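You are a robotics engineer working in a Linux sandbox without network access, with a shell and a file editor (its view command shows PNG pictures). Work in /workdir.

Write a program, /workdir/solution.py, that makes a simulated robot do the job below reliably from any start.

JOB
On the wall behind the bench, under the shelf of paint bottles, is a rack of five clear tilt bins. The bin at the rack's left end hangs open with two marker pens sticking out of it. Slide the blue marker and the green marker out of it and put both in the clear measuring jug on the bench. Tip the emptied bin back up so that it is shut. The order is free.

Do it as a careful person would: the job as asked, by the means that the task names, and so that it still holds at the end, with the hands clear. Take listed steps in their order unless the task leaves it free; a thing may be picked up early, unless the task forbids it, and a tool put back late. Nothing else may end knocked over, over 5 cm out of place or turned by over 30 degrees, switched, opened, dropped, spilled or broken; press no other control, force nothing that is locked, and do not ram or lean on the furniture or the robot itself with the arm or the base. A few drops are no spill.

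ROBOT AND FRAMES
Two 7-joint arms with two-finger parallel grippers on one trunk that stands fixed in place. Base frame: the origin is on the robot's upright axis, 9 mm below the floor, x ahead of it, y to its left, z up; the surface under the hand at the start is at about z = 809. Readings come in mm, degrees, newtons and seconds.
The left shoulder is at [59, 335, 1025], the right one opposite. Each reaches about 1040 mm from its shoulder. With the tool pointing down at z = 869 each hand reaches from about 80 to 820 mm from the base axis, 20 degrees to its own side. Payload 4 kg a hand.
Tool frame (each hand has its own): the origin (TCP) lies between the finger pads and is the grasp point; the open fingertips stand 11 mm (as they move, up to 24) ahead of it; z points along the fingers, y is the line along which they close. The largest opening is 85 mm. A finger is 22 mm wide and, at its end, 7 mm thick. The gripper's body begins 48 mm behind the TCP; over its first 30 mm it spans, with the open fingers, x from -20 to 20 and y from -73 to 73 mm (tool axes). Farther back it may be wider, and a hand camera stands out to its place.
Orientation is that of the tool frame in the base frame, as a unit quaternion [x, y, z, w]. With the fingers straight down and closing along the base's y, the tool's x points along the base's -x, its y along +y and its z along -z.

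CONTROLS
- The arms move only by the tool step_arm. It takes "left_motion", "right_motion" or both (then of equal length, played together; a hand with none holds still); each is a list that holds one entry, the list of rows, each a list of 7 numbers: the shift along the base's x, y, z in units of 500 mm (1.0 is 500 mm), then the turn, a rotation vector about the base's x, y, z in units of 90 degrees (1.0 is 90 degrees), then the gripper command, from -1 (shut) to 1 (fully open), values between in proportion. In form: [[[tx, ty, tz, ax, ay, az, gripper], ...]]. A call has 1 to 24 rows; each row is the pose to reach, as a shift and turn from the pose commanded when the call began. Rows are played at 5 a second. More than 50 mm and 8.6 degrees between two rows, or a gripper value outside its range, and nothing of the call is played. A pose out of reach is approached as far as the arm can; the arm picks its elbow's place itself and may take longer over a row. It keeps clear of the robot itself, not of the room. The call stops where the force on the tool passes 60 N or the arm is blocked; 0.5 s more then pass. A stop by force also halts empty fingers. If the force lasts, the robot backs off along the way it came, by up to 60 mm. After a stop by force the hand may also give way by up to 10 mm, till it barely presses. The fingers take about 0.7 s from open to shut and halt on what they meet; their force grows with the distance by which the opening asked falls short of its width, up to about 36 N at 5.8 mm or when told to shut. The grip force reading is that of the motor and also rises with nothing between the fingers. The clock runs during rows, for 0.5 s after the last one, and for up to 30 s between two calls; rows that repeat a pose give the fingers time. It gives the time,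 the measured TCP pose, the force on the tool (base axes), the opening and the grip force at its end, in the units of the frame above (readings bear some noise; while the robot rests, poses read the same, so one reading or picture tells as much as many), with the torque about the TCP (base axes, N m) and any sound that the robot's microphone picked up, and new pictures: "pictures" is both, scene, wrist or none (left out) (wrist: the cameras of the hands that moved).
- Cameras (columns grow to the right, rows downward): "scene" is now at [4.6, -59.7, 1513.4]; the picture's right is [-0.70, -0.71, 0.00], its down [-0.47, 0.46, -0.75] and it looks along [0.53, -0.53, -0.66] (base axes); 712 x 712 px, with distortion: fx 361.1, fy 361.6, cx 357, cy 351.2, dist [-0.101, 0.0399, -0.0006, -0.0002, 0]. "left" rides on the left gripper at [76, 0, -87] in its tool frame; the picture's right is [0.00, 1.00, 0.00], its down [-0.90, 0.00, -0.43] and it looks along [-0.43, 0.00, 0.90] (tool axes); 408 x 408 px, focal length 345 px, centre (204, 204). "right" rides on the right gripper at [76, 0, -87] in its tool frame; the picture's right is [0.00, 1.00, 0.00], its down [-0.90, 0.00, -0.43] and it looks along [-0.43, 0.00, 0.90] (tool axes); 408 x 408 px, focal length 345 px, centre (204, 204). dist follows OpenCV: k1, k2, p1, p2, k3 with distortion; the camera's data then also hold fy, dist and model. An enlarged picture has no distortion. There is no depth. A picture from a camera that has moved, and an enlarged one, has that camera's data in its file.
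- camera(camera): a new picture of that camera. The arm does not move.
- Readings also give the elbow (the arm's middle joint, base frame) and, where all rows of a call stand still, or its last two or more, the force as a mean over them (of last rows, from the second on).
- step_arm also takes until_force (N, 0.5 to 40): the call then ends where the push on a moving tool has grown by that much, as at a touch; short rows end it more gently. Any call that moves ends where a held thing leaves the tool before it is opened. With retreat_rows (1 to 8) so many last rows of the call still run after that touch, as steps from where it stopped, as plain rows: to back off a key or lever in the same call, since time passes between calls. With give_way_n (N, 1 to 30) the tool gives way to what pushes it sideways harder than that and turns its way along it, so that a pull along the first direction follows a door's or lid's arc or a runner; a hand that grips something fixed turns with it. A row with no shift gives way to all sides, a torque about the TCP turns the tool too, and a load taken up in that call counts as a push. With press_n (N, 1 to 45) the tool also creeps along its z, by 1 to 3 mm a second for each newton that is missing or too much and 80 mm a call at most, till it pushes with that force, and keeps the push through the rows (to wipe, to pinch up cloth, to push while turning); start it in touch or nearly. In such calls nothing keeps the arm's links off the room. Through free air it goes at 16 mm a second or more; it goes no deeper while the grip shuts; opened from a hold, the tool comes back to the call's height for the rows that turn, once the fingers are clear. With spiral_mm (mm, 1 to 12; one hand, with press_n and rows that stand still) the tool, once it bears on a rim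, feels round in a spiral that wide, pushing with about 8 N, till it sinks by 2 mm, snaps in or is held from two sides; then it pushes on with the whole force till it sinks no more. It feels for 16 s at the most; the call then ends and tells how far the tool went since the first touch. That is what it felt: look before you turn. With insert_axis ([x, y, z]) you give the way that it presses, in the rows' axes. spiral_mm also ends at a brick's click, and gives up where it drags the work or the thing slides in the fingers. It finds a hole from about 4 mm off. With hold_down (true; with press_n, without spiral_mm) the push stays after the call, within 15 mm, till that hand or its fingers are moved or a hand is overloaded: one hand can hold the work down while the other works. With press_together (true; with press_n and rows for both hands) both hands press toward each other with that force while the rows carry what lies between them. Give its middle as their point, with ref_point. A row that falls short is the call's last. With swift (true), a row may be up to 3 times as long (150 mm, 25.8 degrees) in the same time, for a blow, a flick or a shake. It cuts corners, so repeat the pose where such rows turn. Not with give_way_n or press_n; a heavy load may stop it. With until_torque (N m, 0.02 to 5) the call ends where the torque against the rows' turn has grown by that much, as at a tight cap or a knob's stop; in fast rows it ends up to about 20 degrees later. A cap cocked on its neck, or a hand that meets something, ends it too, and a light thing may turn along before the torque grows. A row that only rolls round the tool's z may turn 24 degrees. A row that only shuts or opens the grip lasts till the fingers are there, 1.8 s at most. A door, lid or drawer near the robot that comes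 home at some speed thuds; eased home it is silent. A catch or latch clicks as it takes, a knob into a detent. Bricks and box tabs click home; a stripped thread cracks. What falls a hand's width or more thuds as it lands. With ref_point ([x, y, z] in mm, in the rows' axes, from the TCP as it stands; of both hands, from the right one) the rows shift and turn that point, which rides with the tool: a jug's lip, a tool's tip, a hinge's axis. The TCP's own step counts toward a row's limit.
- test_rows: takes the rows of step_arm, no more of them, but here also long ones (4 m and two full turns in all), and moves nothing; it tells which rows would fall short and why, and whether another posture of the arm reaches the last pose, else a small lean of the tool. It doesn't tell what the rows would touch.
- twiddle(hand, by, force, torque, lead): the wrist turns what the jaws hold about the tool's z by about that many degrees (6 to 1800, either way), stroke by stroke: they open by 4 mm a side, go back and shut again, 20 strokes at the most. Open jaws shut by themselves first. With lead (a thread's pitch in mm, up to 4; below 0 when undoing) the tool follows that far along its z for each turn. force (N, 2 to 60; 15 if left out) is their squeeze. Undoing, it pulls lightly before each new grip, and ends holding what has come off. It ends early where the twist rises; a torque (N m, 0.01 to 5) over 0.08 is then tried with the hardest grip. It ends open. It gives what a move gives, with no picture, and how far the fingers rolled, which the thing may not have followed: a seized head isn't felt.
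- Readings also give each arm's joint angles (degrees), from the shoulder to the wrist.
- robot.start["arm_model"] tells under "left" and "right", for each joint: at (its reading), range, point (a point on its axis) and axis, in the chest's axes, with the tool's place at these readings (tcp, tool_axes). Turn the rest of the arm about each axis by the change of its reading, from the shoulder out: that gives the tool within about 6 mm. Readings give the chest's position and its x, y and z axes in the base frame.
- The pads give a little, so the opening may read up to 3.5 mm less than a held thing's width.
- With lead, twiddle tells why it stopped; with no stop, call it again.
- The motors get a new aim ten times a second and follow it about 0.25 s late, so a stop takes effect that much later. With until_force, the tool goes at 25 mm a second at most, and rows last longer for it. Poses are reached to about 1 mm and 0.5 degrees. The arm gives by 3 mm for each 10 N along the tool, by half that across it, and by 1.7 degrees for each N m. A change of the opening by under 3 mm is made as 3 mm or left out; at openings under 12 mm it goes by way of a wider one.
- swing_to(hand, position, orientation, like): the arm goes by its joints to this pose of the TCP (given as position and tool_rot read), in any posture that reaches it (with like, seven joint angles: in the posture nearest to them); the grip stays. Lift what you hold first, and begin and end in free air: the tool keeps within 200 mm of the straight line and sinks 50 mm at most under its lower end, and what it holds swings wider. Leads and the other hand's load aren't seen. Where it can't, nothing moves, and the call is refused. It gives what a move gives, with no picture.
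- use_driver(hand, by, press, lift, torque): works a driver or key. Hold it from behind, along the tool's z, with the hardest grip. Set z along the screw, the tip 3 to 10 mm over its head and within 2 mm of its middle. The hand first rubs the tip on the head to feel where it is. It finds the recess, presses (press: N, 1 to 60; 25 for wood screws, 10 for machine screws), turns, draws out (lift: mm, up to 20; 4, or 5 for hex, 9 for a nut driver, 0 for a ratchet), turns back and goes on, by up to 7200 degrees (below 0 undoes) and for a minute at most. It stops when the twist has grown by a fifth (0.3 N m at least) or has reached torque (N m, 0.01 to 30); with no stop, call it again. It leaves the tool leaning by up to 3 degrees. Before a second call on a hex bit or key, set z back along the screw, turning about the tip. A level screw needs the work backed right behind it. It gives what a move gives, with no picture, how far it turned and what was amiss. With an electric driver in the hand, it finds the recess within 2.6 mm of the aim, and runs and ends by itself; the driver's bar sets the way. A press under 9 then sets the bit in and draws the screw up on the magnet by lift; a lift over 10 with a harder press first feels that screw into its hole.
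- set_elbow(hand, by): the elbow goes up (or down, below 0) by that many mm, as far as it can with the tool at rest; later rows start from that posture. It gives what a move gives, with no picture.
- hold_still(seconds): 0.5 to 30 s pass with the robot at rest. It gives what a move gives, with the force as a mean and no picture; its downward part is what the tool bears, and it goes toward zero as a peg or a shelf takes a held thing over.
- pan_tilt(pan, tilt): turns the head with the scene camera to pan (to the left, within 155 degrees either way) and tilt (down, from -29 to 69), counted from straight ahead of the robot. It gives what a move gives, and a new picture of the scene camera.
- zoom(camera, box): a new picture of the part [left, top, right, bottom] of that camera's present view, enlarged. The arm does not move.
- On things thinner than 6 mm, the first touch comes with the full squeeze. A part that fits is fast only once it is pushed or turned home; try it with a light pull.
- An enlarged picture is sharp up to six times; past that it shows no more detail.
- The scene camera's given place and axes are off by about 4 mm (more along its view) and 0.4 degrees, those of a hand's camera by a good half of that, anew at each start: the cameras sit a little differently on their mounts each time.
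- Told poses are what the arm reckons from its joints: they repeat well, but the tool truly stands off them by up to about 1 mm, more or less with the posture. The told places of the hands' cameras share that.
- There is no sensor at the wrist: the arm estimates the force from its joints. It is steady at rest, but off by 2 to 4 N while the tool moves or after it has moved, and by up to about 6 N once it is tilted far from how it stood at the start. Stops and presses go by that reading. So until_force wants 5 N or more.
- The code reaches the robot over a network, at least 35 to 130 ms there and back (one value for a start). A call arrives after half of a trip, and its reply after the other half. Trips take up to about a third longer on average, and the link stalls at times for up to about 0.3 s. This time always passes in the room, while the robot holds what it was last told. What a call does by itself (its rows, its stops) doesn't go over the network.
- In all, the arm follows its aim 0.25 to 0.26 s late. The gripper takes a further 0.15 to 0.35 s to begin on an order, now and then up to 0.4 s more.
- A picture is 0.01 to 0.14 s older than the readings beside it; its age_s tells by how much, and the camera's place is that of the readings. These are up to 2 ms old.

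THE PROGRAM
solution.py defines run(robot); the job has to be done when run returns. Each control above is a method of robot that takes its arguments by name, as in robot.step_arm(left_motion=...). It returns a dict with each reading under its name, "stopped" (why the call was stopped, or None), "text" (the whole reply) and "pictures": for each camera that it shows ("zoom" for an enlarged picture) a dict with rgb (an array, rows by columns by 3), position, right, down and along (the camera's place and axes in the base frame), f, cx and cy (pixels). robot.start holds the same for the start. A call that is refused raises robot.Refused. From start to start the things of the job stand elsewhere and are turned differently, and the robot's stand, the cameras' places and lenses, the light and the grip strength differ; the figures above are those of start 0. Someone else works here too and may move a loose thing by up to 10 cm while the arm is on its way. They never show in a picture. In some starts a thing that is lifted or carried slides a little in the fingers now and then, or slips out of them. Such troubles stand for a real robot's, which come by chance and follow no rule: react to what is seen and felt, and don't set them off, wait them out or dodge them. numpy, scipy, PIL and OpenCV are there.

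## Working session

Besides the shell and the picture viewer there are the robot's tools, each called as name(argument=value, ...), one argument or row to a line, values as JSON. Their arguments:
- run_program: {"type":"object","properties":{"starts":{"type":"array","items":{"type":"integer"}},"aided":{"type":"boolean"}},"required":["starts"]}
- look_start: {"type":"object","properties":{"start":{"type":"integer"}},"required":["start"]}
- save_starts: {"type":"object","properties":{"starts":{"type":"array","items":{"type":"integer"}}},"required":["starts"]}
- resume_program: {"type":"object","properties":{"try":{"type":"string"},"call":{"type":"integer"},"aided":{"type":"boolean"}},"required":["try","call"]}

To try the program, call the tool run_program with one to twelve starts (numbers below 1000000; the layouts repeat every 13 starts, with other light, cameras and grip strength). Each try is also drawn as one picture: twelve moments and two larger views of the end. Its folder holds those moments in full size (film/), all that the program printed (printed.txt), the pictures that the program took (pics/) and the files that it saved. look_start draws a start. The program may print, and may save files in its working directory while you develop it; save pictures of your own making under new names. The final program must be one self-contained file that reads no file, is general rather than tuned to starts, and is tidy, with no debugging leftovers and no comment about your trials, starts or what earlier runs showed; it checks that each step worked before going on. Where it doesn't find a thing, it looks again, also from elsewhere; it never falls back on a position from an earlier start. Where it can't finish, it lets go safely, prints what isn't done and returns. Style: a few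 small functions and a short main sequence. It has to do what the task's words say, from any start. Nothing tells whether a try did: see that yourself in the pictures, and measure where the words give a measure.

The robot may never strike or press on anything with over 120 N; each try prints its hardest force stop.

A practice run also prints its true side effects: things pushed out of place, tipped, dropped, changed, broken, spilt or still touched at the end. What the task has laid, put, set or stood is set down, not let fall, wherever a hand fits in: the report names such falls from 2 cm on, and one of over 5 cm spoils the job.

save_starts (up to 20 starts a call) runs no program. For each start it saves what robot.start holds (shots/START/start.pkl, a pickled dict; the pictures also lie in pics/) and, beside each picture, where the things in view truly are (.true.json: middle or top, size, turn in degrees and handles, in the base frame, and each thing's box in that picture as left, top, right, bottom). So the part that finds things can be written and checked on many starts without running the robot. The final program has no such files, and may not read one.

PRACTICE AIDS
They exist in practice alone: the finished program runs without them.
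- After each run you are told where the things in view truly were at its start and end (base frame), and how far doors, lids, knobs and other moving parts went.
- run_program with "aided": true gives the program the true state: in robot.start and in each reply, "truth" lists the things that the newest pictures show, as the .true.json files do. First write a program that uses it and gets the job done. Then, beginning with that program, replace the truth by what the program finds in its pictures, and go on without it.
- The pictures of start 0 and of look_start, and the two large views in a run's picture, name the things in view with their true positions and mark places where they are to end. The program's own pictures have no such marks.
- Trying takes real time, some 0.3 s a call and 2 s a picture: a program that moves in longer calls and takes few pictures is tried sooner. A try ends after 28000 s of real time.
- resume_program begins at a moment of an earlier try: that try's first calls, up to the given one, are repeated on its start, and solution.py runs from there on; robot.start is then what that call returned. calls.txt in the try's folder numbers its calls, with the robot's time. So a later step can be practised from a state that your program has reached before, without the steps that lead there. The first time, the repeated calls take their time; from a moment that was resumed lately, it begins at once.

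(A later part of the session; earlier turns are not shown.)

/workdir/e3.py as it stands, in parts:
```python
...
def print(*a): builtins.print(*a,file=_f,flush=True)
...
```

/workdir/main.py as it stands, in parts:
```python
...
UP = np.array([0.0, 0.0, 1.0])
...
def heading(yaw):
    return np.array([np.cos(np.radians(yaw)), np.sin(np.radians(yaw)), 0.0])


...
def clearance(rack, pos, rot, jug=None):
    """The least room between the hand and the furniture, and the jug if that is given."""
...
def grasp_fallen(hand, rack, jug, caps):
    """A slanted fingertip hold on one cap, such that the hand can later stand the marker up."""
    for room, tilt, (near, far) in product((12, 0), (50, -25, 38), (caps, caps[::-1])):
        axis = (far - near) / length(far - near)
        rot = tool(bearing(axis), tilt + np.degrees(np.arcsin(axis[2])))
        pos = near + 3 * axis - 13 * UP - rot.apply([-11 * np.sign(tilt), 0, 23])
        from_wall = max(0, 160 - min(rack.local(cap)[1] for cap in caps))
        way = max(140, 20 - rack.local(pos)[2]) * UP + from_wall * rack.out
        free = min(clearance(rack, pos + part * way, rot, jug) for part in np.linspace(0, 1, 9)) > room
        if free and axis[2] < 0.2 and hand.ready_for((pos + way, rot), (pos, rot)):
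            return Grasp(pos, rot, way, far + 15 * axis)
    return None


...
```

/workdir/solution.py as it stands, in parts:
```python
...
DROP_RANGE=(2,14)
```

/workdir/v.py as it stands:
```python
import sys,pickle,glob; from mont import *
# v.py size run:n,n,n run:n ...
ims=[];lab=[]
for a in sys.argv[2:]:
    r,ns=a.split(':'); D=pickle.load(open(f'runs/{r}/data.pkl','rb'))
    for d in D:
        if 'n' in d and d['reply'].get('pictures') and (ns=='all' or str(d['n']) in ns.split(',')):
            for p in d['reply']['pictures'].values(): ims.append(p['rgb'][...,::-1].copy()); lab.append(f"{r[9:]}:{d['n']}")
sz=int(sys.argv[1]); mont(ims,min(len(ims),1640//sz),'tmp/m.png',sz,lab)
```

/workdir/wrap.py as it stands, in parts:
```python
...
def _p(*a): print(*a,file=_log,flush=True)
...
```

run_program(
  starts=[32,33,35,36,38,28],
  aided=true,
)

```text
start 32: the program ran to its end; ended at 172 s after 116 calls; force stops 0; side effects: none; picture: runs/016_start32/film.png
truly, at the start (base frame, mm): measuring jug middle [454.0, -288.0, 872.0], turned 40.0 degrees; drying cabinet door middle [454.0, -486.0, 920.0], turned to 0.0 degrees (shut 0.0, open 115.0); wet watercolor card middle [254.0, -361.0, 800.0], turned -138.0 degrees; drying cabinet middle [520.0, -613.0, 919.0], turned -139.0 degrees; misprinted card middle [509.0, -136.0, 800.0], turned -139.0 degrees; first mica bin middle [617.0, -703.0, 1141.0], turned to -0.0 degrees (shut 0.0, open 38.0)
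truly, at the end (base frame, mm): marker pen middle [444.0, -284.0, 872.0], turned -58.0 degrees; measuring jug middle [454.0, -288.0, 872.0], turned 40.0 degrees; marker pen middle [434.0, -299.0, 868.0], turned -56.0 degrees; first confetti bin middle [711.0, -621.0, 1141.0], turned to -0.0 degrees (shut 0.0, open 38.0); glitter jar middle [711.0, -617.0, 1384.0], turned -153.0 degrees; first mica bin middle [617.0, -703.0, 1141.0], turned to -0.0 degrees (shut 0.0, open 38.0); mica jar middle [642.0, -694.0, 1132.0], turned -155.0 degrees; glitter jar middle [663.0, -658.0, 1384.0], turned -159.0 degrees; mica jar middle [604.0, -727.0, 1132.0], turned -141.0 degrees; glitter jar middle [617.0, -701.0, 1384.0], turned -150.0 degrees; acrylic paint bottle middle [791.0, -547.0, 1409.0], turned -138.0 degrees; acrylic paint bottle middle [824.0, -517.0, 1409.0], turned -127.0 degrees; glitter jar middle [571.0, -741.0, 1384.0], turned -143.0 degrees; flock jar middle [548.0, -776.0, 1132.0], turned -146.0 degrees; drying cabinet door middle [454.0, -486.0, 920.0], turned to 0.0 degrees (shut 0.0, open 115.0); first flock bin middle [523.0, -786.0, 1141.0], turned to -0.0 degrees (shut 0.0, open 38.0)
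truly, parts that move: drying cabinet door turns from 0 (shut) to 115 (open) degrees: 0 at the start, 0 to 0 on the way, 0 at the end; first mica bin turns from 0 (shut) to 38 (open) degrees: -0 at the start, -0 to -0 on the way, -0 at the end; first chalk bin turns from 0 (shut) to 38 (open) degrees: -0 at the start, -0 to -0 on the way, -0 at the end; first flock bin turns from 0 (shut) to 38 (open) degrees: -0 at the start, -0 to -0 on the way, -0 at the end; first confetti bin turns from 0 (shut) to 38 (open) degrees: 38 at the start, -0 to 38 on the way, -0 at the end; first sand bin turns from 0 (shut) to 38 (open) degrees: -0 at the start, -0 to -0 on the way, -0 at the end; resin lamp start key slides from 0 (shut) to 4 (open) mm: -0 at the start, -0 to -0 on the way, -0 at the end; drying cabinet start key slides from 0 (shut) to 4 (open) mm: -0 at the start, -0 to -0 on the way, -0 at the end

start 33: the program ran to its end; ended at 132 s after 99 calls; force stops 0; side effects: none; picture: runs/016_start33/film.png
truly, at the start (base frame, mm): marker pen middle [716.0, 265.0, 1178.0], turned 6.0 degrees; measuring jug middle [419.0, 378.0, 882.0], turned 108.0 degrees; marker pen middle [721.0, 215.0, 1178.0], turned 6.0 degrees; first confetti bin middle [754.0, 244.0, 1157.0], turned to 38.0 degrees (shut 0.0, open 38.0); filled resin mold middle [343.0, -360.0, 815.0], turned -1.0 degrees; filled resin mold middle [333.0, -261.0, 815.0], turned 5.0 degrees; mug press clamp lever middle [643.0, 459.0, 984.0], turned to 0.0 degrees (shut 0.0, open 50.0); drying cabinet door middle [523.0, 117.0, 930.0], turned to 0.0 degrees (shut 0.0, open 115.0); misprinted card middle [270.0, 366.0, 810.0], turned -84.0 degrees; battery pack middle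 [457.0, -490.0, 840.0], turned -74.0 degrees; wrapped mug blank middle [254.0, 535.0, 857.0], turned -84.0 degrees; mug press power switch middle [642.0, 414.0, 866.0], turned to -0.0 degrees (shut 0.0, open 40.0); drying cabinet start key middle [546.0, -66.0, 909.0], slid to -0.0 (shut 0.0, open 4.0); resin lamp start key middle [694.0, -305.0, 903.0], slid to -0.0 (shut 0.0, open 4.0); mug press middle [630.0, 533.0, 869.0], turned -84.0 degrees; resin lamp tray middle [691.0, -265.0, 834.0], slid to 0.0 (shut 0.0, open 105.0)
truly, at the end (base frame, mm): marker pen middle [488.0, 187.0, 817.0], turned 170.0 degrees; measuring jug middle [419.0, 378.0, 882.0], turned 107.0 degrees; marker pen middle [417.0, 351.0, 883.0], turned 49.0 degrees; first confetti bin middle [782.0, 246.0, 1151.0], turned to -0.0 degrees (shut 0.0, open 38.0); glitter jar middle [779.0, 249.0, 1394.0], turned -99.0 degrees; glitter jar middle [784.0, 186.0, 1394.0], turned -105.0 degrees; mica jar middle [801.0, 148.0, 1142.0], turned -101.0 degrees; first mica bin middle [794.0, 122.0, 1151.0], turned to -0.0 degrees (shut 0.0, open 38.0); mica jar middle [806.0, 98.0, 1142.0], turned -87.0 degrees; glitter jar middle [793.0, 123.0, 1394.0], turned -96.0 degrees; acrylic paint bottle middle [769.0, 354.0, 1419.0], turned -84.0 degrees; acrylic paint bottle middle [763.0, 399.0, 1419.0], turned -72.0 degrees; glitter jar middle [798.0, 63.0, 1394.0], turned -89.0 degrees; flock jar middle [813.0, 23.0, 1142.0], turned -92.0 degrees; acrylic paint bottle middle [759.0, 445.0, 1419.0], turned -90.0 degrees; drying cabinet door middle [523.0, 117.0, 930.0], turned to -0.0 degrees (shut 0.0, open 115.0)
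truly, parts that move: first confetti bin turns from 0 (shut) to 38 (open) degrees: 38 at the start, -0 to 38 on the way, -0 at the end; mug press clamp lever turns from 0 (shut) to 50 (open) degrees: 0 at the start, 0 to 0 on the way, 0 at the end; drying cabinet door turns from 0 (shut) to 115 (open) degrees: 0 at the start, 0 to 0 on the way, -0 at the end; mug press power switch turns from 0 (shut) to 40 (open) degrees: -0 at the start, -0 to -0 on the way, -0 at the end; drying cabinet start key slides from 0 (shut) to 4 (open) mm: -0 at the start, -0 to -0 on the way, -0 at the end; resin lamp start key slides from 0 (shut) to 4 (open) mm: -0 at the start, -0 to -0 on the way, -0 at the end; resin lamp tray slides from 0 (shut) to 105 (open) mm: 0 at the start, 0 to 0 on the way, 0 at the end; heat press heat dial turns from 0 (shut) to 180 (open) degrees: 0 at the start, 0 to 0 on the way, 0 at the end
Not done: the blue marker is not in the jug.

start 35: the program ran to its end; ended at 97 s after 61 calls; force stops 0; side effects: marker was dropped, not set down; picture: runs/016_start35/film.png
truly, at the start (base frame, mm): marker pen middle [771.0, 46.0, 1159.0], turned -7.0 degrees; measuring jug middle [484.0, 230.0, 863.0], turned 101.0 degrees; marker pen middle [765.0, -4.0, 1159.0], turned -7.0 degrees; first confetti bin middle [804.0, 17.0, 1138.0], turned to 38.0 degrees (shut 0.0, open 38.0); drying cabinet start key middle [535.0, -241.0, 890.0], slid to -0.0 (shut 0.0, open 4.0); first sand bin middle [788.0, -359.0, 1132.0], turned to -0.0 degrees (shut 0.0, open 38.0); sand jar middle [794.0, -385.0, 1123.0], turned -76.0 degrees; sand jar middle [800.0, -335.0, 1123.0], turned -99.0 degrees; wrapped mug blank middle [378.0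, 409.0, 838.0], turned -97.0 degrees; first chalk bin middle [774.0, -483.0, 1132.0], turned to -0.0 degrees (shut 0.0, open 38.0); chalk jar middle [786.0, -459.0, 1123.0], turned -73.0 degrees; flock jar middle [809.0, -261.0, 1123.0], turned -117.0 degrees; first flock bin middle [803.0, -235.0, 1132.0], turned to -0.0 degrees (shut 0.0, open 38.0); resin lamp start key middle [628.0, -506.0, 884.0], slid to -0.0 (shut 0.0, open 4.0); drying cabinet middle [685.0, -108.0, 910.0], turned -97.0 degrees; flock jar middle [815.0, -211.0, 1123.0], turned -104.0 degrees
truly, at the end (base frame, mm): marker pen middle [486.0, 221.0, 859.0], turned -38.0 degrees; marker pen middle [478.0, 203.0, 861.0], turned -6.0 degrees; first confetti bin middle [832.0, 14.0, 1132.0], turned to -0.0 degrees (shut 0.0, open 38.0); glitter jar middle [830.0, 16.0, 1375.0], turned -112.0 degrees; mica jar middle [829.0, -87.0, 1123.0], turned -113.0 degrees; first mica bin middle [817.0, -111.0, 1132.0], turned to -0.0 degrees (shut 0.0, open 38.0); glitter jar middle [821.0, -46.0, 1375.0], turned -117.0 degrees; mica jar middle [823.0, -136.0, 1123.0], turned -99.0 degrees; glitter jar middle [816.0, -109.0, 1375.0], turned -108.0 degrees; acrylic paint bottle middle [842.0, 122.0, 1400.0], turned -96.0 degrees; acrylic paint bottle middle [846.0, 166.0, 1400.0], turned -85.0 degrees; glitter jar middle [808.0, -169.0, 1375.0], turned -101.0 degrees; flock jar middle [815.0, -211.0, 1123.0], turned -104.0 degrees; drying cabinet door middle [551.0, -58.0, 911.0], turned to 0.0 degrees (shut 0.0, open 115.0); acrylic paint bottle middle [852.0, 212.0, 1400.0], turned -102.0 degrees; first flock bin middle [803.0, -235.0, 1132.0], turned to -0.0 degrees (shut 0.0, open 38.0)
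truly, parts that move: first confetti bin turns from 0 (shut) to 38 (open) degrees: 38 at the start, -0 to 38 on the way, -0 at the end; drying cabinet start key slides from 0 (shut) to 4 (open) mm: -0 at the start, -0 to -0 on the way, -0 at the end; first sand bin turns from 0 (shut) to 38 (open) degrees: -0 at the start, -0 to -0 on the way, -0 at the end; first chalk bin turns from 0 (shut) to 38 (open) degrees: -0 at the start, -0 to -0 on the way, -0 at the end; first flock bin turns from 0 (shut) to 38 (open) degrees: -0 at the start, -0 to -0 on the way, -0 at the end; resin lamp start key slides from 0 (shut) to 4 (open) mm: -0 at the start, -0 to -0 on the way, -0 at the end; first mica bin turns from 0 (shut) to 38 (open) degrees: -0 at the start, -0 to -0 on the way, -0 at the end; drying cabinet door turns from 0 (shut) to 115 (open) degrees: 0 at the start, 0 to 0 on the way, 0 at the end

start 36: the program ran to its end; ended at 127 s after 98 calls; force stops 0; side effects: none; picture: runs/016_start36/film.png
truly, at the start (base frame, mm): marker pen middle [781.0, -94.0, 1173.0], turned 0.0 degrees; measuring jug middle [461.0, -150.0, 877.0], turned -169.0 degrees; marker pen middle [782.0, -144.0, 1173.0], turned 0.0 degrees; first confetti bin middle [817.0, -119.0, 1152.0], turned to 38.0 degrees (shut 0.0, open 38.0); drying cabinet door middle [575.0, -223.0, 925.0], turned to 0.0 degrees (shut 0.0, open 115.0); drying cabinet start key middle [582.0, -407.0, 904.0], slid to -0.0 (shut 0.0, open 4.0); drying cabinet middle [714.0, -257.0, 924.0], turned -90.0 degrees; wrapped mug blank middle [347.0, 219.0, 852.0], turned -90.0 degrees; misprinted card middle [346.0, 349.0, 805.0], turned -90.0 degrees; first flock bin middle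 [847.0, -369.0, 1146.0], turned to -0.0 degrees (shut 0.0, open 38.0); flock jar middle [856.0, -343.0, 1137.0], turned -97.0 degrees; first mica bin middle [846.0, -244.0, 1146.0], turned to -0.0 degrees (shut 0.0, open 38.0); wet watercolor card middle [349.0, -291.0, 805.0], turned -90.0 degrees; heat press heat dial middle [630.0, 450.0, 902.0], turned to 0.0 degrees (shut 0.0, open 180.0); flock jar middle [856.0, -393.0, 1137.0], turned -110.0 degrees; mica jar middle [855.0, -268.0, 1137.0], turned -93.0 degrees
truly, at the end (base frame, mm): marker pen middle [697.0, -97.0, 1052.0], turned 82.0 degrees; measuring jug middle [461.0, -150.0, 877.0], turned -169.0 degrees; marker pen middle [474.0, -142.0, 873.0], turned 89.0 degrees; first confetti bin middle [845.0, -119.0, 1146.0], turned to -0.0 degrees (shut 0.0, open 38.0); glitter jar middle [843.0, -116.0, 1389.0], turned -105.0 degrees; first mica bin middle [846.0, -244.0, 1146.0], turned to -0.0 degrees (shut 0.0, open 38.0); mica jar middle [855.0, -218.0, 1137.0], turned -106.0 degrees; glitter jar middle [842.0, -179.0, 1389.0], turned -110.0 degrees; mica jar middle [855.0, -268.0, 1137.0], turned -93.0 degrees; glitter jar middle [845.0, -242.0, 1389.0], turned -101.0 degrees; acrylic paint bottle middle [843.0, -10.0, 1414.0], turned -89.0 degrees; acrylic paint bottle middle [842.0, 35.0, 1414.0], turned -78.0 degrees; glitter jar middle [844.0, -303.0, 1389.0], turned -94.0 degrees; flock jar middle [856.0, -343.0, 1137.0], turned -97.0 degrees; drying cabinet door middle [575.0, -223.0, 925.0], turned to 0.0 degrees (shut 0.0, open 115.0); acrylic paint bottle middle [842.0, 81.0, 1414.0], turned -95.0 degrees
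truly, parts that move: first confetti bin turns from 0 (shut) to 38 (open) degrees: 38 at the start, -0 to 38 on the way, -0 at the end; drying cabinet door turns from 0 (shut) to 115 (open) degrees: 0 at the start, 0 to 0 on the way, 0 at the end; drying cabinet start key slides from 0 (shut) to 4 (open) mm: -0 at the start, -0 to -0 on the way, -0 at the end; first flock bin turns from 0 (shut) to 38 (open) degrees: -0 at the start, -0 to -0 on the way, -0 at the end; first mica bin turns from 0 (shut) to 38 (open) degrees: -0 at the start, -0 to -0 on the way, -0 at the end; heat press heat dial turns from 0 (shut) to 180 (open) degrees: 0 at the start, 0 to 0 on the way, 0 at the end; first sand bin turns from 0 (shut) to 38 (open) degrees: -0 at the start, -0 to -0 on the way, -0 at the end; mug press clamp lever turns from 0 (shut) to 50 (open) degrees: 0 at the start, 0 to 0 on the way, 0 at the end
Not done: the blue marker is not in the jug.

start 38: the program ran to its end; ended at 82 s after 60 calls; force stops 0; side effects: none; picture: runs/016_start38/film.png
truly, at the start (base frame, mm): marker pen middle [690.0, -654.0, 1163.0], turned -7.0 degrees; measuring jug middle [406.0, -463.0, 867.0], turned -118.0 degrees; marker pen middle [684.0, -704.0, 1163.0], turned -7.0 degrees; first confetti bin middle [722.0, -683.0, 1143.0], turned to 38.0 degrees (shut 0.0, open 38.0); heat press top platen middle [637.0, 72.0, 898.0], turned to -0.8 degrees (shut 0.0, open 62.0); heat press middle [680.0, 19.0, 860.0], turned -97.0 degrees; heat press power switch middle [694.0, -86.0, 889.0], turned to -0.0 degrees (shut 0.0, open 40.0); wet watercolor card middle [237.0, -798.0, 795.0], turned -97.0 degrees; heat press plug middle [881.0, -128.0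, 925.0], turned -97.0 degrees; heat press heat dial middle [606.0, -96.0, 893.0], turned to 0.0 degrees (shut 0.0, open 180.0); drying cabinet door middle [469.0, -758.0, 915.0], turned to 0.0 degrees (shut 0.0, open 115.0); misprinted card middle [276.0, -460.0, 795.0], turned -97.0 degrees; heat press cord middle [821.0, -114.0, 819.0]; acrylic paint bottle middle [809.0, -167.0, 1405.0], turned -104.0 degrees
truly, at the end (base frame, mm): marker pen middle [389.0, -451.0, 872.0], turned 79.0 degrees; measuring jug middle [408.0, -462.0, 867.0], turned -118.0 degrees; marker pen middle [414.0, -461.0, 865.0], turned 21.0 degrees; first confetti bin middle [750.0, -687.0, 1137.0], turned to -0.0 degrees (shut 0.0, open 38.0); glitter jar middle [748.0, -684.0, 1380.0], turned -112.0 degrees; mica jar middle [748.0, -787.0, 1127.0], turned -113.0 degrees; first mica bin middle [736.0, -811.0, 1137.0], turned to -0.0 degrees (shut 0.0, open 38.0); glitter jar middle [739.0, -746.0, 1380.0], turned -117.0 degrees; heat press top platen middle [637.0, 72.0, 898.0], turned to -0.8 degrees (shut 0.0, open 62.0); mica jar middle [742.0, -837.0, 1127.0], turned -100.0 degrees; glitter jar middle [735.0, -809.0, 1380.0], turned -108.0 degrees; acrylic paint bottle middle [761.0, -578.0, 1405.0], turned -96.0 degrees; acrylic paint bottle middle [765.0, -534.0, 1405.0], turned -85.0 degrees; glitter jar middle [726.0, -870.0, 1380.0], turned -101.0 degrees; heat press middle [680.0, 19.0, 860.0], turned -97.0 degrees; flock jar middle [733.0, -911.0, 1127.0], turned -104.0 degrees
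truly, parts that move: first confetti bin turns from 0 (shut) to 38 (open) degrees: 38 at the start, -0 to 38 on the way, -0 at the end; heat press top platen turns from 0 (shut) to 62 (open) degrees: -0.8 at the start, -0.8 to -0.8 on the way, -0.8 at the end; heat press power switch turns from 0 (shut) to 40 (open) degrees: -0 at the start, -0 to -0 on the way, -0 at the end; heat press heat dial turns from 0 (shut) to 180 (open) degrees: 0 at the start, 0 to 0 on the way, 0 at the end; drying cabinet door turns from 0 (shut) to 115 (open) degrees: 0 at the start, 0 to 0 on the way, 0 at the end; drying cabinet start key slides from 0 (shut) to 4 (open) mm: -0 at the start, -0 to -0 on the way, -0 at the end; first mica bin turns from 0 (shut) to 38 (open) degrees: -0 at the start, -0 to -0 on the way, -0 at the end; first flock bin turns from 0 (shut) to 38 (open) degrees: -0 at the start, -0 to -0 on the way, -0 at the end

start 28: the program ran to its end; ended at 206 s after 152 calls; force stops 0; side effects: none; picture: runs/016_start28/film.png
truly, at the start (base frame, mm): measuring jug middle [210.0, -604.0, 882.0], turned -95.0 degrees; first confetti bin middle [181.0, -981.0, 1157.0], turned to 38.0 degrees (shut 0.0, open 38.0); drying cabinet door middle [96.0, -731.0, 930.0], turned to 0.0 degrees (shut 0.0, open 115.0); drying cabinet start key middle [-88.0, -723.0, 909.0], slid to -0.0 (shut 0.0, open 4.0); drying cabinet middle [52.0, -867.0, 929.0], turned 176.0 degrees; first mica bin middle [55.0, -1000.0, 1151.0], turned to -0.0 degrees (shut 0.0, open 38.0); first flock bin middle [-70.0, -991.0, 1151.0], turned to -0.0 degrees (shut 0.0, open 38.0); flock jar middle [-46.0, -1001.0, 1142.0], turned 168.0 degrees; flock jar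 middle [-96.0, -998.0, 1142.0], turned 155.0 degrees; wet watercolor card middle [45.0, -501.0, 810.0], turned 176.0 degrees; sand jar middle [-170.0, -992.0, 1142.0], turned 174.0 degrees; first sand bin middle [-195.0, -982.0, 1151.0], turned to -0.0 degrees (shut 0.0, open 38.0); glitter jar middle [-5.0, -993.0, 1394.0], turned 172.0 degrees; sand jar middle [-220.0, -989.0, 1142.0], turned -164.0 degrees; mug press clamp lever middle [412.0, -908.0, 984.0], turned to 0.0 degrees (shut 0.0, open 50.0)
truly, at the end (base frame, mm): marker pen middle [215.0, -586.0, 877.0], turned -174.0 degrees; measuring jug middle [210.0, -604.0, 882.0], turned -96.0 degrees; marker pen middle [199.0, -575.0, 877.0], turned -113.0 degrees; first confetti bin middle [179.0, -1009.0, 1151.0], turned to -0.0 degrees (shut 0.0, open 38.0); glitter jar middle [182.0, -1006.0, 1394.0], turned 161.0 degrees; first mica bin middle [55.0, -1000.0, 1151.0], turned to -0.0 degrees (shut 0.0, open 38.0); mica jar middle [79.0, -1010.0, 1142.0], turned 159.0 degrees; glitter jar middle [119.0, -1000.0, 1394.0], turned 156.0 degrees; mica jar middle [29.0, -1007.0, 1142.0], turned 173.0 degrees; glitter jar middle [56.0, -998.0, 1394.0], turned 164.0 degrees; acrylic paint bottle middle [288.0, -1014.0, 1419.0], turned 177.0 degrees; acrylic paint bottle middle [332.0, -1017.0, 1419.0], turned -172.0 degrees; glitter jar middle [-5.0, -993.0, 1394.0], turned 172.0 degrees; flock jar middle [-46.0, -1001.0, 1142.0], turned 168.0 degrees; drying cabinet door middle [96.0, -731.0, 930.0], turned to 0.0 degrees (shut 0.0, open 115.0); acrylic paint bottle middle [379.0, -1020.0, 1419.0], turned 170.0 degrees
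truly, parts that move: first confetti bin turns from 0 (shut) to 38 (open) degrees: 38 at the start, -0 to 38 on the way, -0 at the end; drying cabinet door turns from 0 (shut) to 115 (open) degrees: 0 at the start, 0 to 0 on the way, 0 at the end; drying cabinet start key slides from 0 (shut) to 4 (open) mm: -0 at the start, -0 to -0 on the way, -0 at the end; first mica bin turns from 0 (shut) to 38 (open) degrees: -0 at the start, -0 to -0 on the way, -0 at the end; first flock bin turns from 0 (shut) to 38 (open) degrees: -0 at the start, -0 to -0 on the way, -0 at the end; first sand bin turns from 0 (shut) to 38 (open) degrees: -0 at the start, -0 to -0 on the way, -0 at the end; mug press clamp lever turns from 0 (shut) to 50 (open) degrees: 0 at the start, 0 to 0 on the way, 0 at the end; mug press power switch turns from 0 (shut) to 40 (open) degrees: -0 at the start, -0 to -0 on the way, -0 at the end
```

```bash
cd /workdir && cat > lg.sh <<'E'
#!/bin/bash
# lg.sh run : the log from the drop on, till the first marker is done, without plain moves
sed -n '/DROP/,/move_marker/p' runs/$1/log.txt | grep -v -E "camera|^   #|jug_in" | grep -E "<|stopped|REFUSED|short|swing|thud|DROP" | cut -c1-${2:-210}
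E
chmod +x lg.sh; for s in 32 33 36 28; do echo == $s; head -1 runs/016_start$s/log.txt; grep find_rack runs/016_start$s/log.txt; ./lg.sh 016_start$s; done
```

```text
== 32
drop at row 6
  < find_rack [] (right[-1.  3. -1.], Rack([ 693.9 -604.  1102.4],-49.6))
DROP
21 step_arm r 9 41.3 [ 612.1 -469.1 1314.1] J [ 46   8  47  78  41  56 -51] F [1.4, -1.1, 0.5] gap 29.7 thud, thud 
  < take raised Slipped()
  < caps_in_stereo ['blue'] [array([ 668.7, -244.2,  808.9])]
  < caps_in_stereo ['blue'] [array([ 699.9, -245.4,  754.7])]
  < is_in_jug ['blue'] False
  < caps_in_stereo ['blue'] []
  < caps_in_stereo ['blue'] []
  < caps_in_stereo ['blue'] []
  < caps_in_bin [] {}
  < caps_in_stereo ['blue'] [array([ 656.8, -256.6,  849.4])]
  < caps_in_stereo ['blue'] [array([ 669.6, -243.8,  808. ])]
  < caps_in_stereo ['blue'] [array([ 777.1, -185.9,  808.9]), array([ 669.9, -243.4,  806.6])]
  < caps_in_stereo ['blue'] [array([ 776.2, -186. ,  808.9]), array([ 668.4, -242.9,  808.3])]
  < find_fallen ['blue'] ([ 776.2 -186.   808.9], [ 668.4 -242.9  808.3])
63 test_rows right hand would fall short: row 1, 2 (row 1: joint 6 at its end (1 is at the shoulder); short by 14.0 mm and 26.0 degrees; no clear posture reaches the last pose from here; it does with the tool t
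  < grasp_fallen [] ([ 666.1 -244.2  820.2], tool(28,38), [  0.    0.  302.2], [ 789.5 -179.   808.9])
  < take [] [99.9 -0.2 98.2]
  < standing_pose [] ([ 435.4 -276.4  934.9], tool(-50,-26))
75 step_arm r 20 112.8 [ 434.6 -276.   938. ] J [  4  29  16  95 -24  79 -28] F [0.3, 0.0, -1.3] gap 17.7  stopped in row 19 (right hand): the force on the tool changed by as much as was asked; the commanded po
  < stand_in_jug [] None
  < caps_in_stereo ['blue'] [array([ 420.9, -260.4,  930.3])]
  < is_in_jug ['blue'] True
  < move_marker ['blue'] True
== 33
drop at row 10
  < find_rack [] (left[-1.  0. -2.], Rack([ 758.5  242.3 1113.9],4.6))
DROP
22 step_arm l 7 48.6 [ 439.6  296.6 1251.7] J [-63 -26 -52  88  -5  69 -27] F [-0.5, 2.1, 0.3] gap 30.0 thud 
  < stand_in_jug raised Slipped()
  < caps_in_stereo ['blue'] [array([492.3, 247.2, 819.5])]
  < caps_in_stereo ['blue'] [array([492.6, 247. , 818.5])]
  < is_in_jug ['blue'] False
  < caps_in_stereo ['blue'] []
  < caps_in_stereo ['blue'] []
  < caps_in_stereo ['blue'] []
  < caps_in_bin [] {}
  < caps_in_stereo ['blue'] [array([493.4, 247.4, 816.4]), array([485.2, 125.1, 816.4])]
  < caps_in_stereo ['blue'] [array([484.9, 125.7, 820.5]), array([492.9, 247.7, 819.9])]
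  < find_fallen ['blue'] ([484.9 125.7 820.5], [492.9 247.7 819.9])
  < grasp_fallen [] None
  < move_marker ['blue'] False
== 36
drop at row 4
  < find_rack [] (right[-1.  2.  5.], Rack([ 823.7 -119.4 1108.6],0.1))
DROP
21 step_arm r 8 42.5 [ 679.5  -95.  1308.1] J [ 49  15  22  69  29  44 -41] F [-0.3, 0.9, 0.1] gap 30.0 thud 
  < take raised Slipped()
  < caps_in_stereo ['blue'] []
  < caps_in_stereo ['blue'] []
  < is_in_jug ['blue'] False
  < caps_in_stereo ['blue'] [array([ 637.4,  -97.3, 1054.2]), array([ 761.6,  -96.2, 1052.7])]
  < caps_in_stereo ['blue'] [array([ 641.2,  -96.4, 1052. ]), array([ 762.6,  -95.4, 1051.9])]
  < caps_in_stereo ['blue'] [array([ 637. ,  -97.2, 1050.9]), array([ 761.9,  -96.4, 1049.4])]
  < caps_in_bin [] {}
  < caps_in_stereo ['blue'] [array([ 638.2,  -97.6, 1053. ]), array([ 763.6,  -96.6, 1052.5])]
  < caps_in_stereo ['blue'] [array([ 765.8,  -96.6, 1049.6]), array([ 639.1,  -97.2, 1049.3])]
  < find_fallen ['blue'] ([ 765.8  -96.6 1049.6], [ 639.1  -97.2 1049.3])
  < grasp_fallen [] None
  < move_marker ['blue'] False
== 28
drop at row 11
  < find_rack [] (right[-1. -1.  0.], Rack([ 182.9 -985.7 1112.4],267.1))
DROP
21 step_arm r 8 35.2 [ 240.7 -631.6 1253.7] J [-22  -4   1  86  41  94 -85] F [-0.7, -0.5, -0.3] gap 30.0 thud 
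  < stand_in_jug raised Slipped()
  < caps_in_stereo ['blue'] [array([ 300.8, -672. ,  817.8]), array([ 428.4, -669.6,  800.8])]
  < caps_in_stereo ['blue'] [array([ 301.3, -672.9,  814.6])]
  < is_in_jug ['blue'] False
  < caps_in_stereo ['blue'] []
  < caps_in_stereo ['blue'] []
  < caps_in_stereo ['blue'] []
  < caps_in_bin [] {}
  < caps_in_stereo ['blue'] [array([ 300.9, -672.5,  819.6])]
  < caps_in_stereo ['blue'] [array([ 300.1, -671.1,  821.7]), array([ 421.7, -664.5,  821.4])]
  < caps_in_stereo ['blue'] [array([ 300.8, -671.2,  822.5]), array([ 421.5, -664.6,  821.7])]
  < find_fallen ['blue'] ([ 300.8 -671.2  822.5], [ 421.5 -664.6  821.7])
59 test_rows right hand would fall short: row 1, 2 (row 1: joint 6 at its end (1 is at the shoulder); short by 27.0 mm and 20.0 degrees; another posture of the arm reaches the last pose)
60 swing_to REFUSED it found no way there; nothing moved
  < grasp_fallen [] ([ 303.7 -671.   835. ], tool(3,-25), [  0.    0.  297.4], [ 436.4 -663.7  821.6])
66 step_arm r 15 87.8 [ 304.5 -671.1 1132.1] J [-48  27 -12  61  23 110  44] F [-0.1, 0.1, 0.1] gap 0.0 thud stopped in row 15 (right hand): the held thing left the tool; the commanded pose is now the measured 
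  < take raised Slipped()
  < caps_in_stereo ['blue'] [array([ 345.2, -523.8,  821.3]), array([ 335.2, -645.6,  820.5])]
  < caps_in_stereo ['blue'] [array([ 334.2, -644.8,  823.4]), array([ 344.6, -523.8,  822.3])]
  < is_in_jug ['blue'] False
  < caps_in_stereo ['blue'] []
  < caps_in_stereo ['blue'] []
  < caps_in_stereo ['blue'] []
  < caps_in_bin [] {}
  < caps_in_stereo ['blue'] [array([ 346. , -522.5,  819.9]), array([ 336.5, -643.9,  816.4])]
  < caps_in_stereo ['blue'] [array([ 335.3, -644.9,  822.4]), array([ 345.7, -523.5,  821.5])]
  < find_fallen ['blue'] ([ 335.3 -644.9  822.4], [ 345.7 -523.5  821.5])
  < grasp_fallen [] ([ 346.4 -515.8  831.6], tool(265,50), [  0.    0.  300.7], [ 334.1 -659.9  822.5])
  < take [] [ 83.1  -0.2 119.5]
  < standing_pose [] ([ 230.3 -576.6  950. ], tool(237,-16))
111 step_arm r 20 149.1 [ 230.7 -575.7  954.8] J [-44  12  28 114 -19  66 -39] F [1.7, -0.1, 1.7] gap 17.2  stopped in row 19 (right hand): the force on the tool changed by as much as was asked; the commanded p
  < stand_in_jug [] None
  < caps_in_stereo ['blue'] [array([ 235.6, -552.3,  940.2])]
  < is_in_jug ['blue'] True
  < move_marker ['blue'] True
```

```bash
cd /workdir && cat > td.py <<'E'
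import sys,re,glob
for d in sorted(sum([glob.glob(f'runs/{r}_*') for r in sys.argv[1:]],[])):
    L=open(d+'/log.txt').read().splitlines(); out=[]; z=None
    for l in L:
        if '< standing_pose' in l and 'raised' not in l: z=float(re.search(r'\(\[(.*?)\]',l).group(1).split()[2])
        elif z and 'stopped in row' in l:
            p=float(re.search(r'\[(.*?)\]',l).group(1).split()[2]); out.append(f"{p-z:.1f}/{re.search(r'gap ([0-9.]+)',l).group(1)}"); z=None
    ev=[k for k in ('left the tool','REFUSED','raised','False','thud,') if any(k in l for l in L)]
    print(d[5:],out,ev,open(d+'/printed.txt').read().strip())
E
python3 td.py 014 015 016; python3 v.py 328 016_start36:all 2>&1 | tail -1; python3 v.py 408 016_start36:33,41,45,47 016_start33:26,46,50,52
```

```text
014_start26 ['-2.7/15.2', '3.2/15.2'] [] 
014_start28 ['1.5/17.2', '2.4/17.2'] [] 
014_start31 ['-3.8/17.6', '0.5/17.6'] [] 
015_start32 ['1.4/17.2', '0.7/17.2'] [] 
015_start33 ['0.1/17.7', '0.8/17.7'] [] 
015_start34 ['-1.6/17.7', '-0.8/17.7'] [] 
015_start35 ['3.1/17.6', '6.8/17.6'] [] 
015_start36 ['1.2/17.6', '1.0/15.2'] [] 
015_start37 ['1.8/17.0', '-0.6/16.6'] [] 
015_start38 ['0.3/17.3', '0.2/17.3'] [] 
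015_start39 ['1.1/17.6', '0.2/17.6'] [] 
015_start40 ['3.7/17.1', '0.7/15.5'] [] 
015_start41 ['0.6/17.6', '3.5/17.6'] [] 
015_start42 ['0.4/17.6', '1.8/17.6'] [] 
015_start43 ['0.6/17.7', '-0.1/17.7'] [] 
016_start28 ['4.8/17.2', '1.1/17.6'] ['left the tool', 'REFUSED', 'raised', 'False'] 
016_start32 ['3.1/17.7', '2.0/17.2'] ['raised', 'False', 'thud,'] 
016_start33 ['1.3/17.7'] ['raised', 'False'] Not done: the blue marker is not in the jug.
016_start35 ['0.3/17.6'] ['raised'] 
016_start36 ['0.5/15.6'] ['raised', 'False'] Not done: the blue marker is not in the jug.
016_start38 ['1.7/17.7'] ['raised'] Traceback (most recent call last):
  File "/workdir/v.py", line 9, in <module>
    sz=int(sys.argv[1]); mont(ims,min(len(ims),1640//sz),'tmp/m.png',sz,lab)
                         ~~~~^^^^^^^^^^^^^^^^^^^^^^^^^^^^^^^^^^^^^^^^^^^^^^^
  File "/workdir/mont.py", line 5, in mont
    h=max(i.shape[0] for i in ims); w=max(i.shape[1] for i in ims)
ValueError: max() iterable argument is empty
```

```bash
cd /workdir && grep -n camera runs/016_start36/log.txt | awk -F: '{print $2}' | awk '{printf $1" "}'; echo; grep camera runs/016_start33/log.txt | awk '{printf $1" "}'; echo;  grep camera runs/016_start28/log.txt | awk '{printf $1" "}'; echo; grep camera runs/016_start32/log.txt | awk '{printf $1" "}'
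```

```text
6 8 10 12 14 16 24 26 28 30 32 34 36 38 40 42 44 46 48 50 52 54 56 58 66 70 74 76 78 80 82 84 86 88 90 98 
6 8 10 12 14 16 25 27 29 31 33 35 37 39 41 43 45 47 49 51 53 55 57 59 67 71 75 77 79 81 83 85 87 89 91 99 
5 7 9 11 13 15 24 26 28 30 32 34 36 38 40 42 44 46 48 50 52 54 56 58 69 71 73 75 77 79 81 83 85 87 89 91 93 95 97 99 108 112 116 118 120 122 124 132 136 140 142 144 152 
6 8 10 12 14 16 24 26 28 30 32 34 36 38 40 42 44 46 48 50 52 54 56 58 60 62 72 76 80 82 84 86 88 96 100 104 106 108 116 
```

```bash
cd /workdir && python3 v.py 408 016_start36:36,48 016_start33:49,53 016_start28:52,56,99,108 016_start32:58,62,72,76
```

```text
(no output)
```

View /workdir/tmp/m.png

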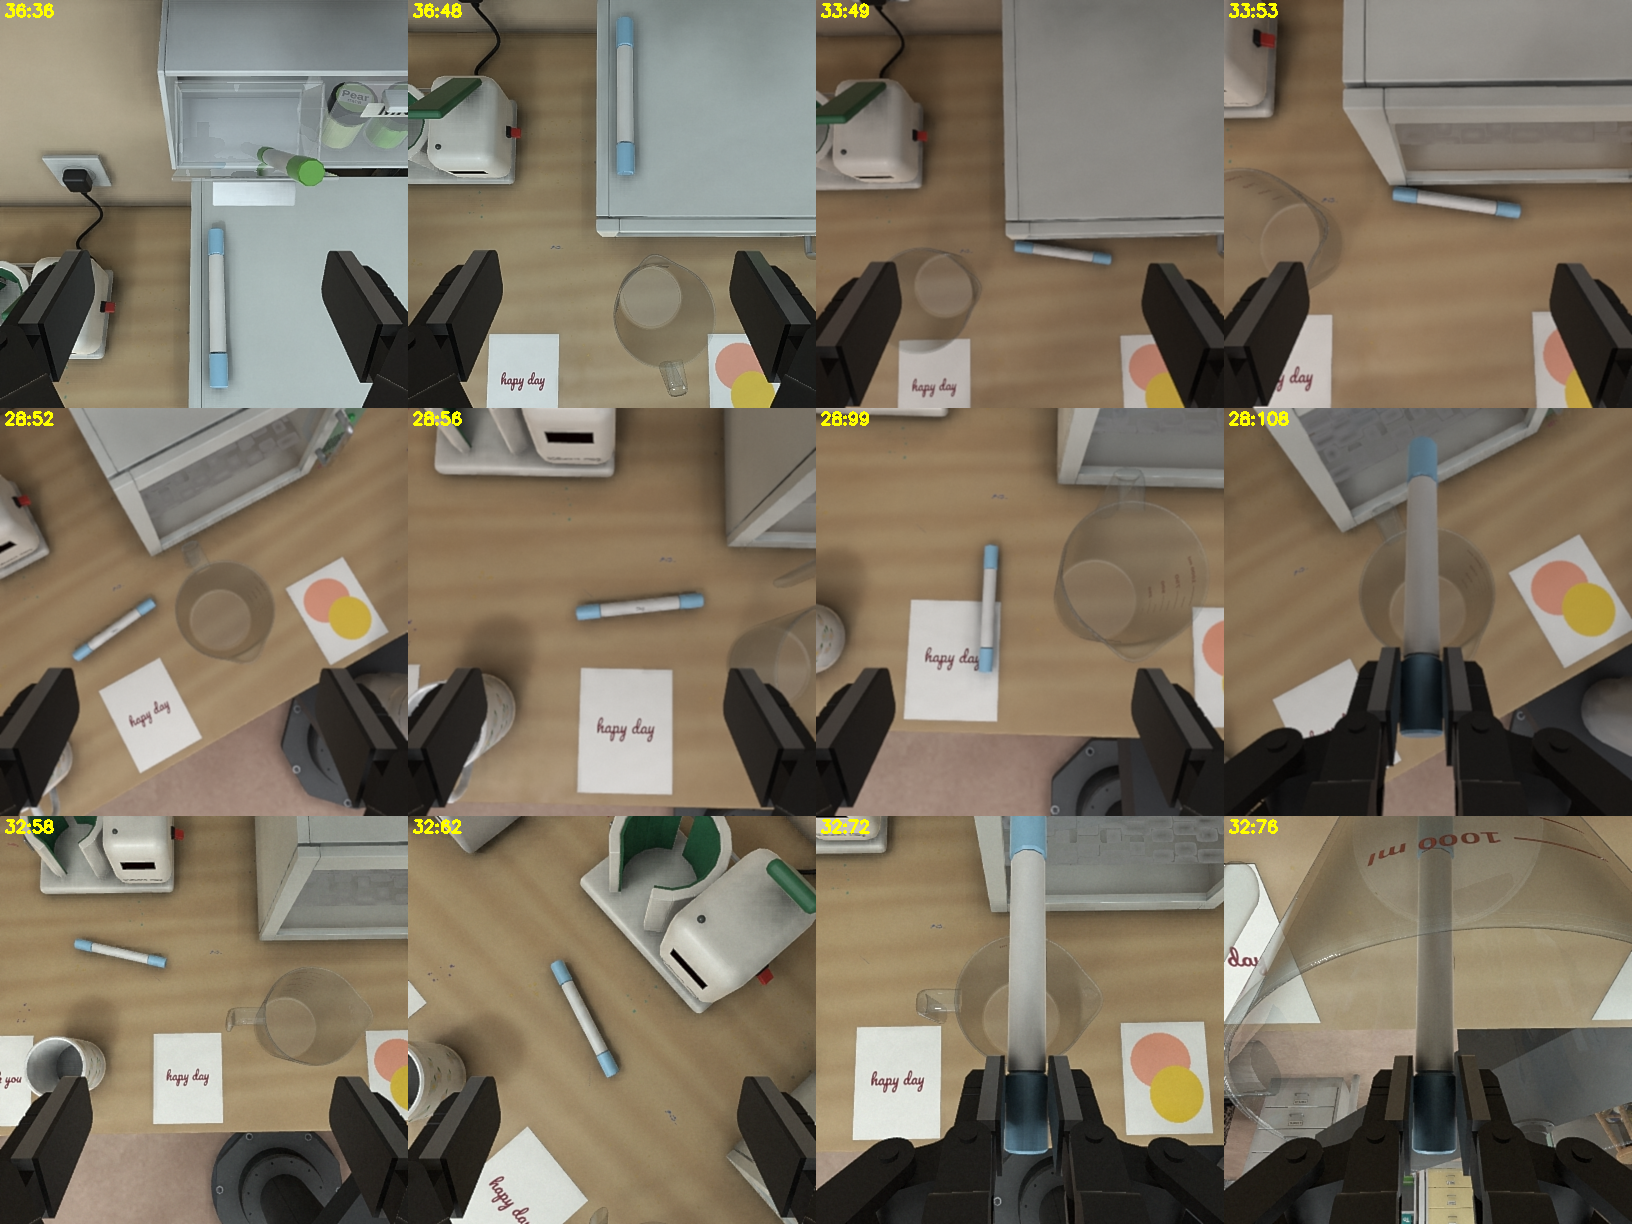

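```bash
cd /workdir && python3 - <<'E'
s=open('main.py').read()
old="""        free = min(clearance(rack, pos + part * way, rot, jug) for part in np.linspace(0, 1, 9)) > room
"""
new="""        free = min(clearance(rack, place, rot, jug) for place in np.linspace(pos + 20 * UP, pos + way, 9)) > room
"""
assert old in s
open('main.py','w').write(s.replace(old,new))
E
cat > drop.py <<'E'

# ======== development only: let go once for each marker on the way, to exercise the recovery
_drop=dict(at=None,rows=0,done=True,rs=None,first=True)
_mm=move_marker
def move_marker(*a):
    _drop.update(at=int(_drop['rs'].randint(*DROP_RANGE)),rows=0,done=False); _p('drop at row',_drop['at'])
    return _mm(*a)
_fj=find_jug
def find_jug(hand,rack):
    j=_fj(hand,rack)
    if _drop['first']: _drop['first']=False; j=j+_drop['rs'].uniform(60,100)*heading(_drop['rs'].uniform(0,360)); _p('  < jug faked at',j)
    return j
def _before(spy,name,k):
    if _drop['rs'] is None:
        _drop['rs']=np.random.RandomState((SEED+int(abs(np.sum(spy.start['pictures']['scene']['position']))*1000))%2**31)
    if name!='step_arm' or _drop['done']: return k
    h='left' if 'left_motion' in k else 'right'
    last=[d['reply'] for d in _data if d.get('call')=='step_arm']
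    rows=k[h+'_motion'][0]
    if last and 12<last[-1][h+'_finger_gap']<24 and rows[0][6]==-1:
        i=_drop['at']-_drop['rows']
        if i<len(rows):
            rows=rows[:i]+[r[:6]+[-0.3] for r in rows[i:i+2]]; rows+=[rows[-1]]*2
            _drop['done']=True; _p('DROP')
            return {h+'_motion':[rows]}
        _drop['rows']+=len(rows)
    return k
E
(cat main.py wrap.py drop.py; echo "DROP_RANGE=(1,12); SEED=1") > solution.py
```

```text
(no output)
```

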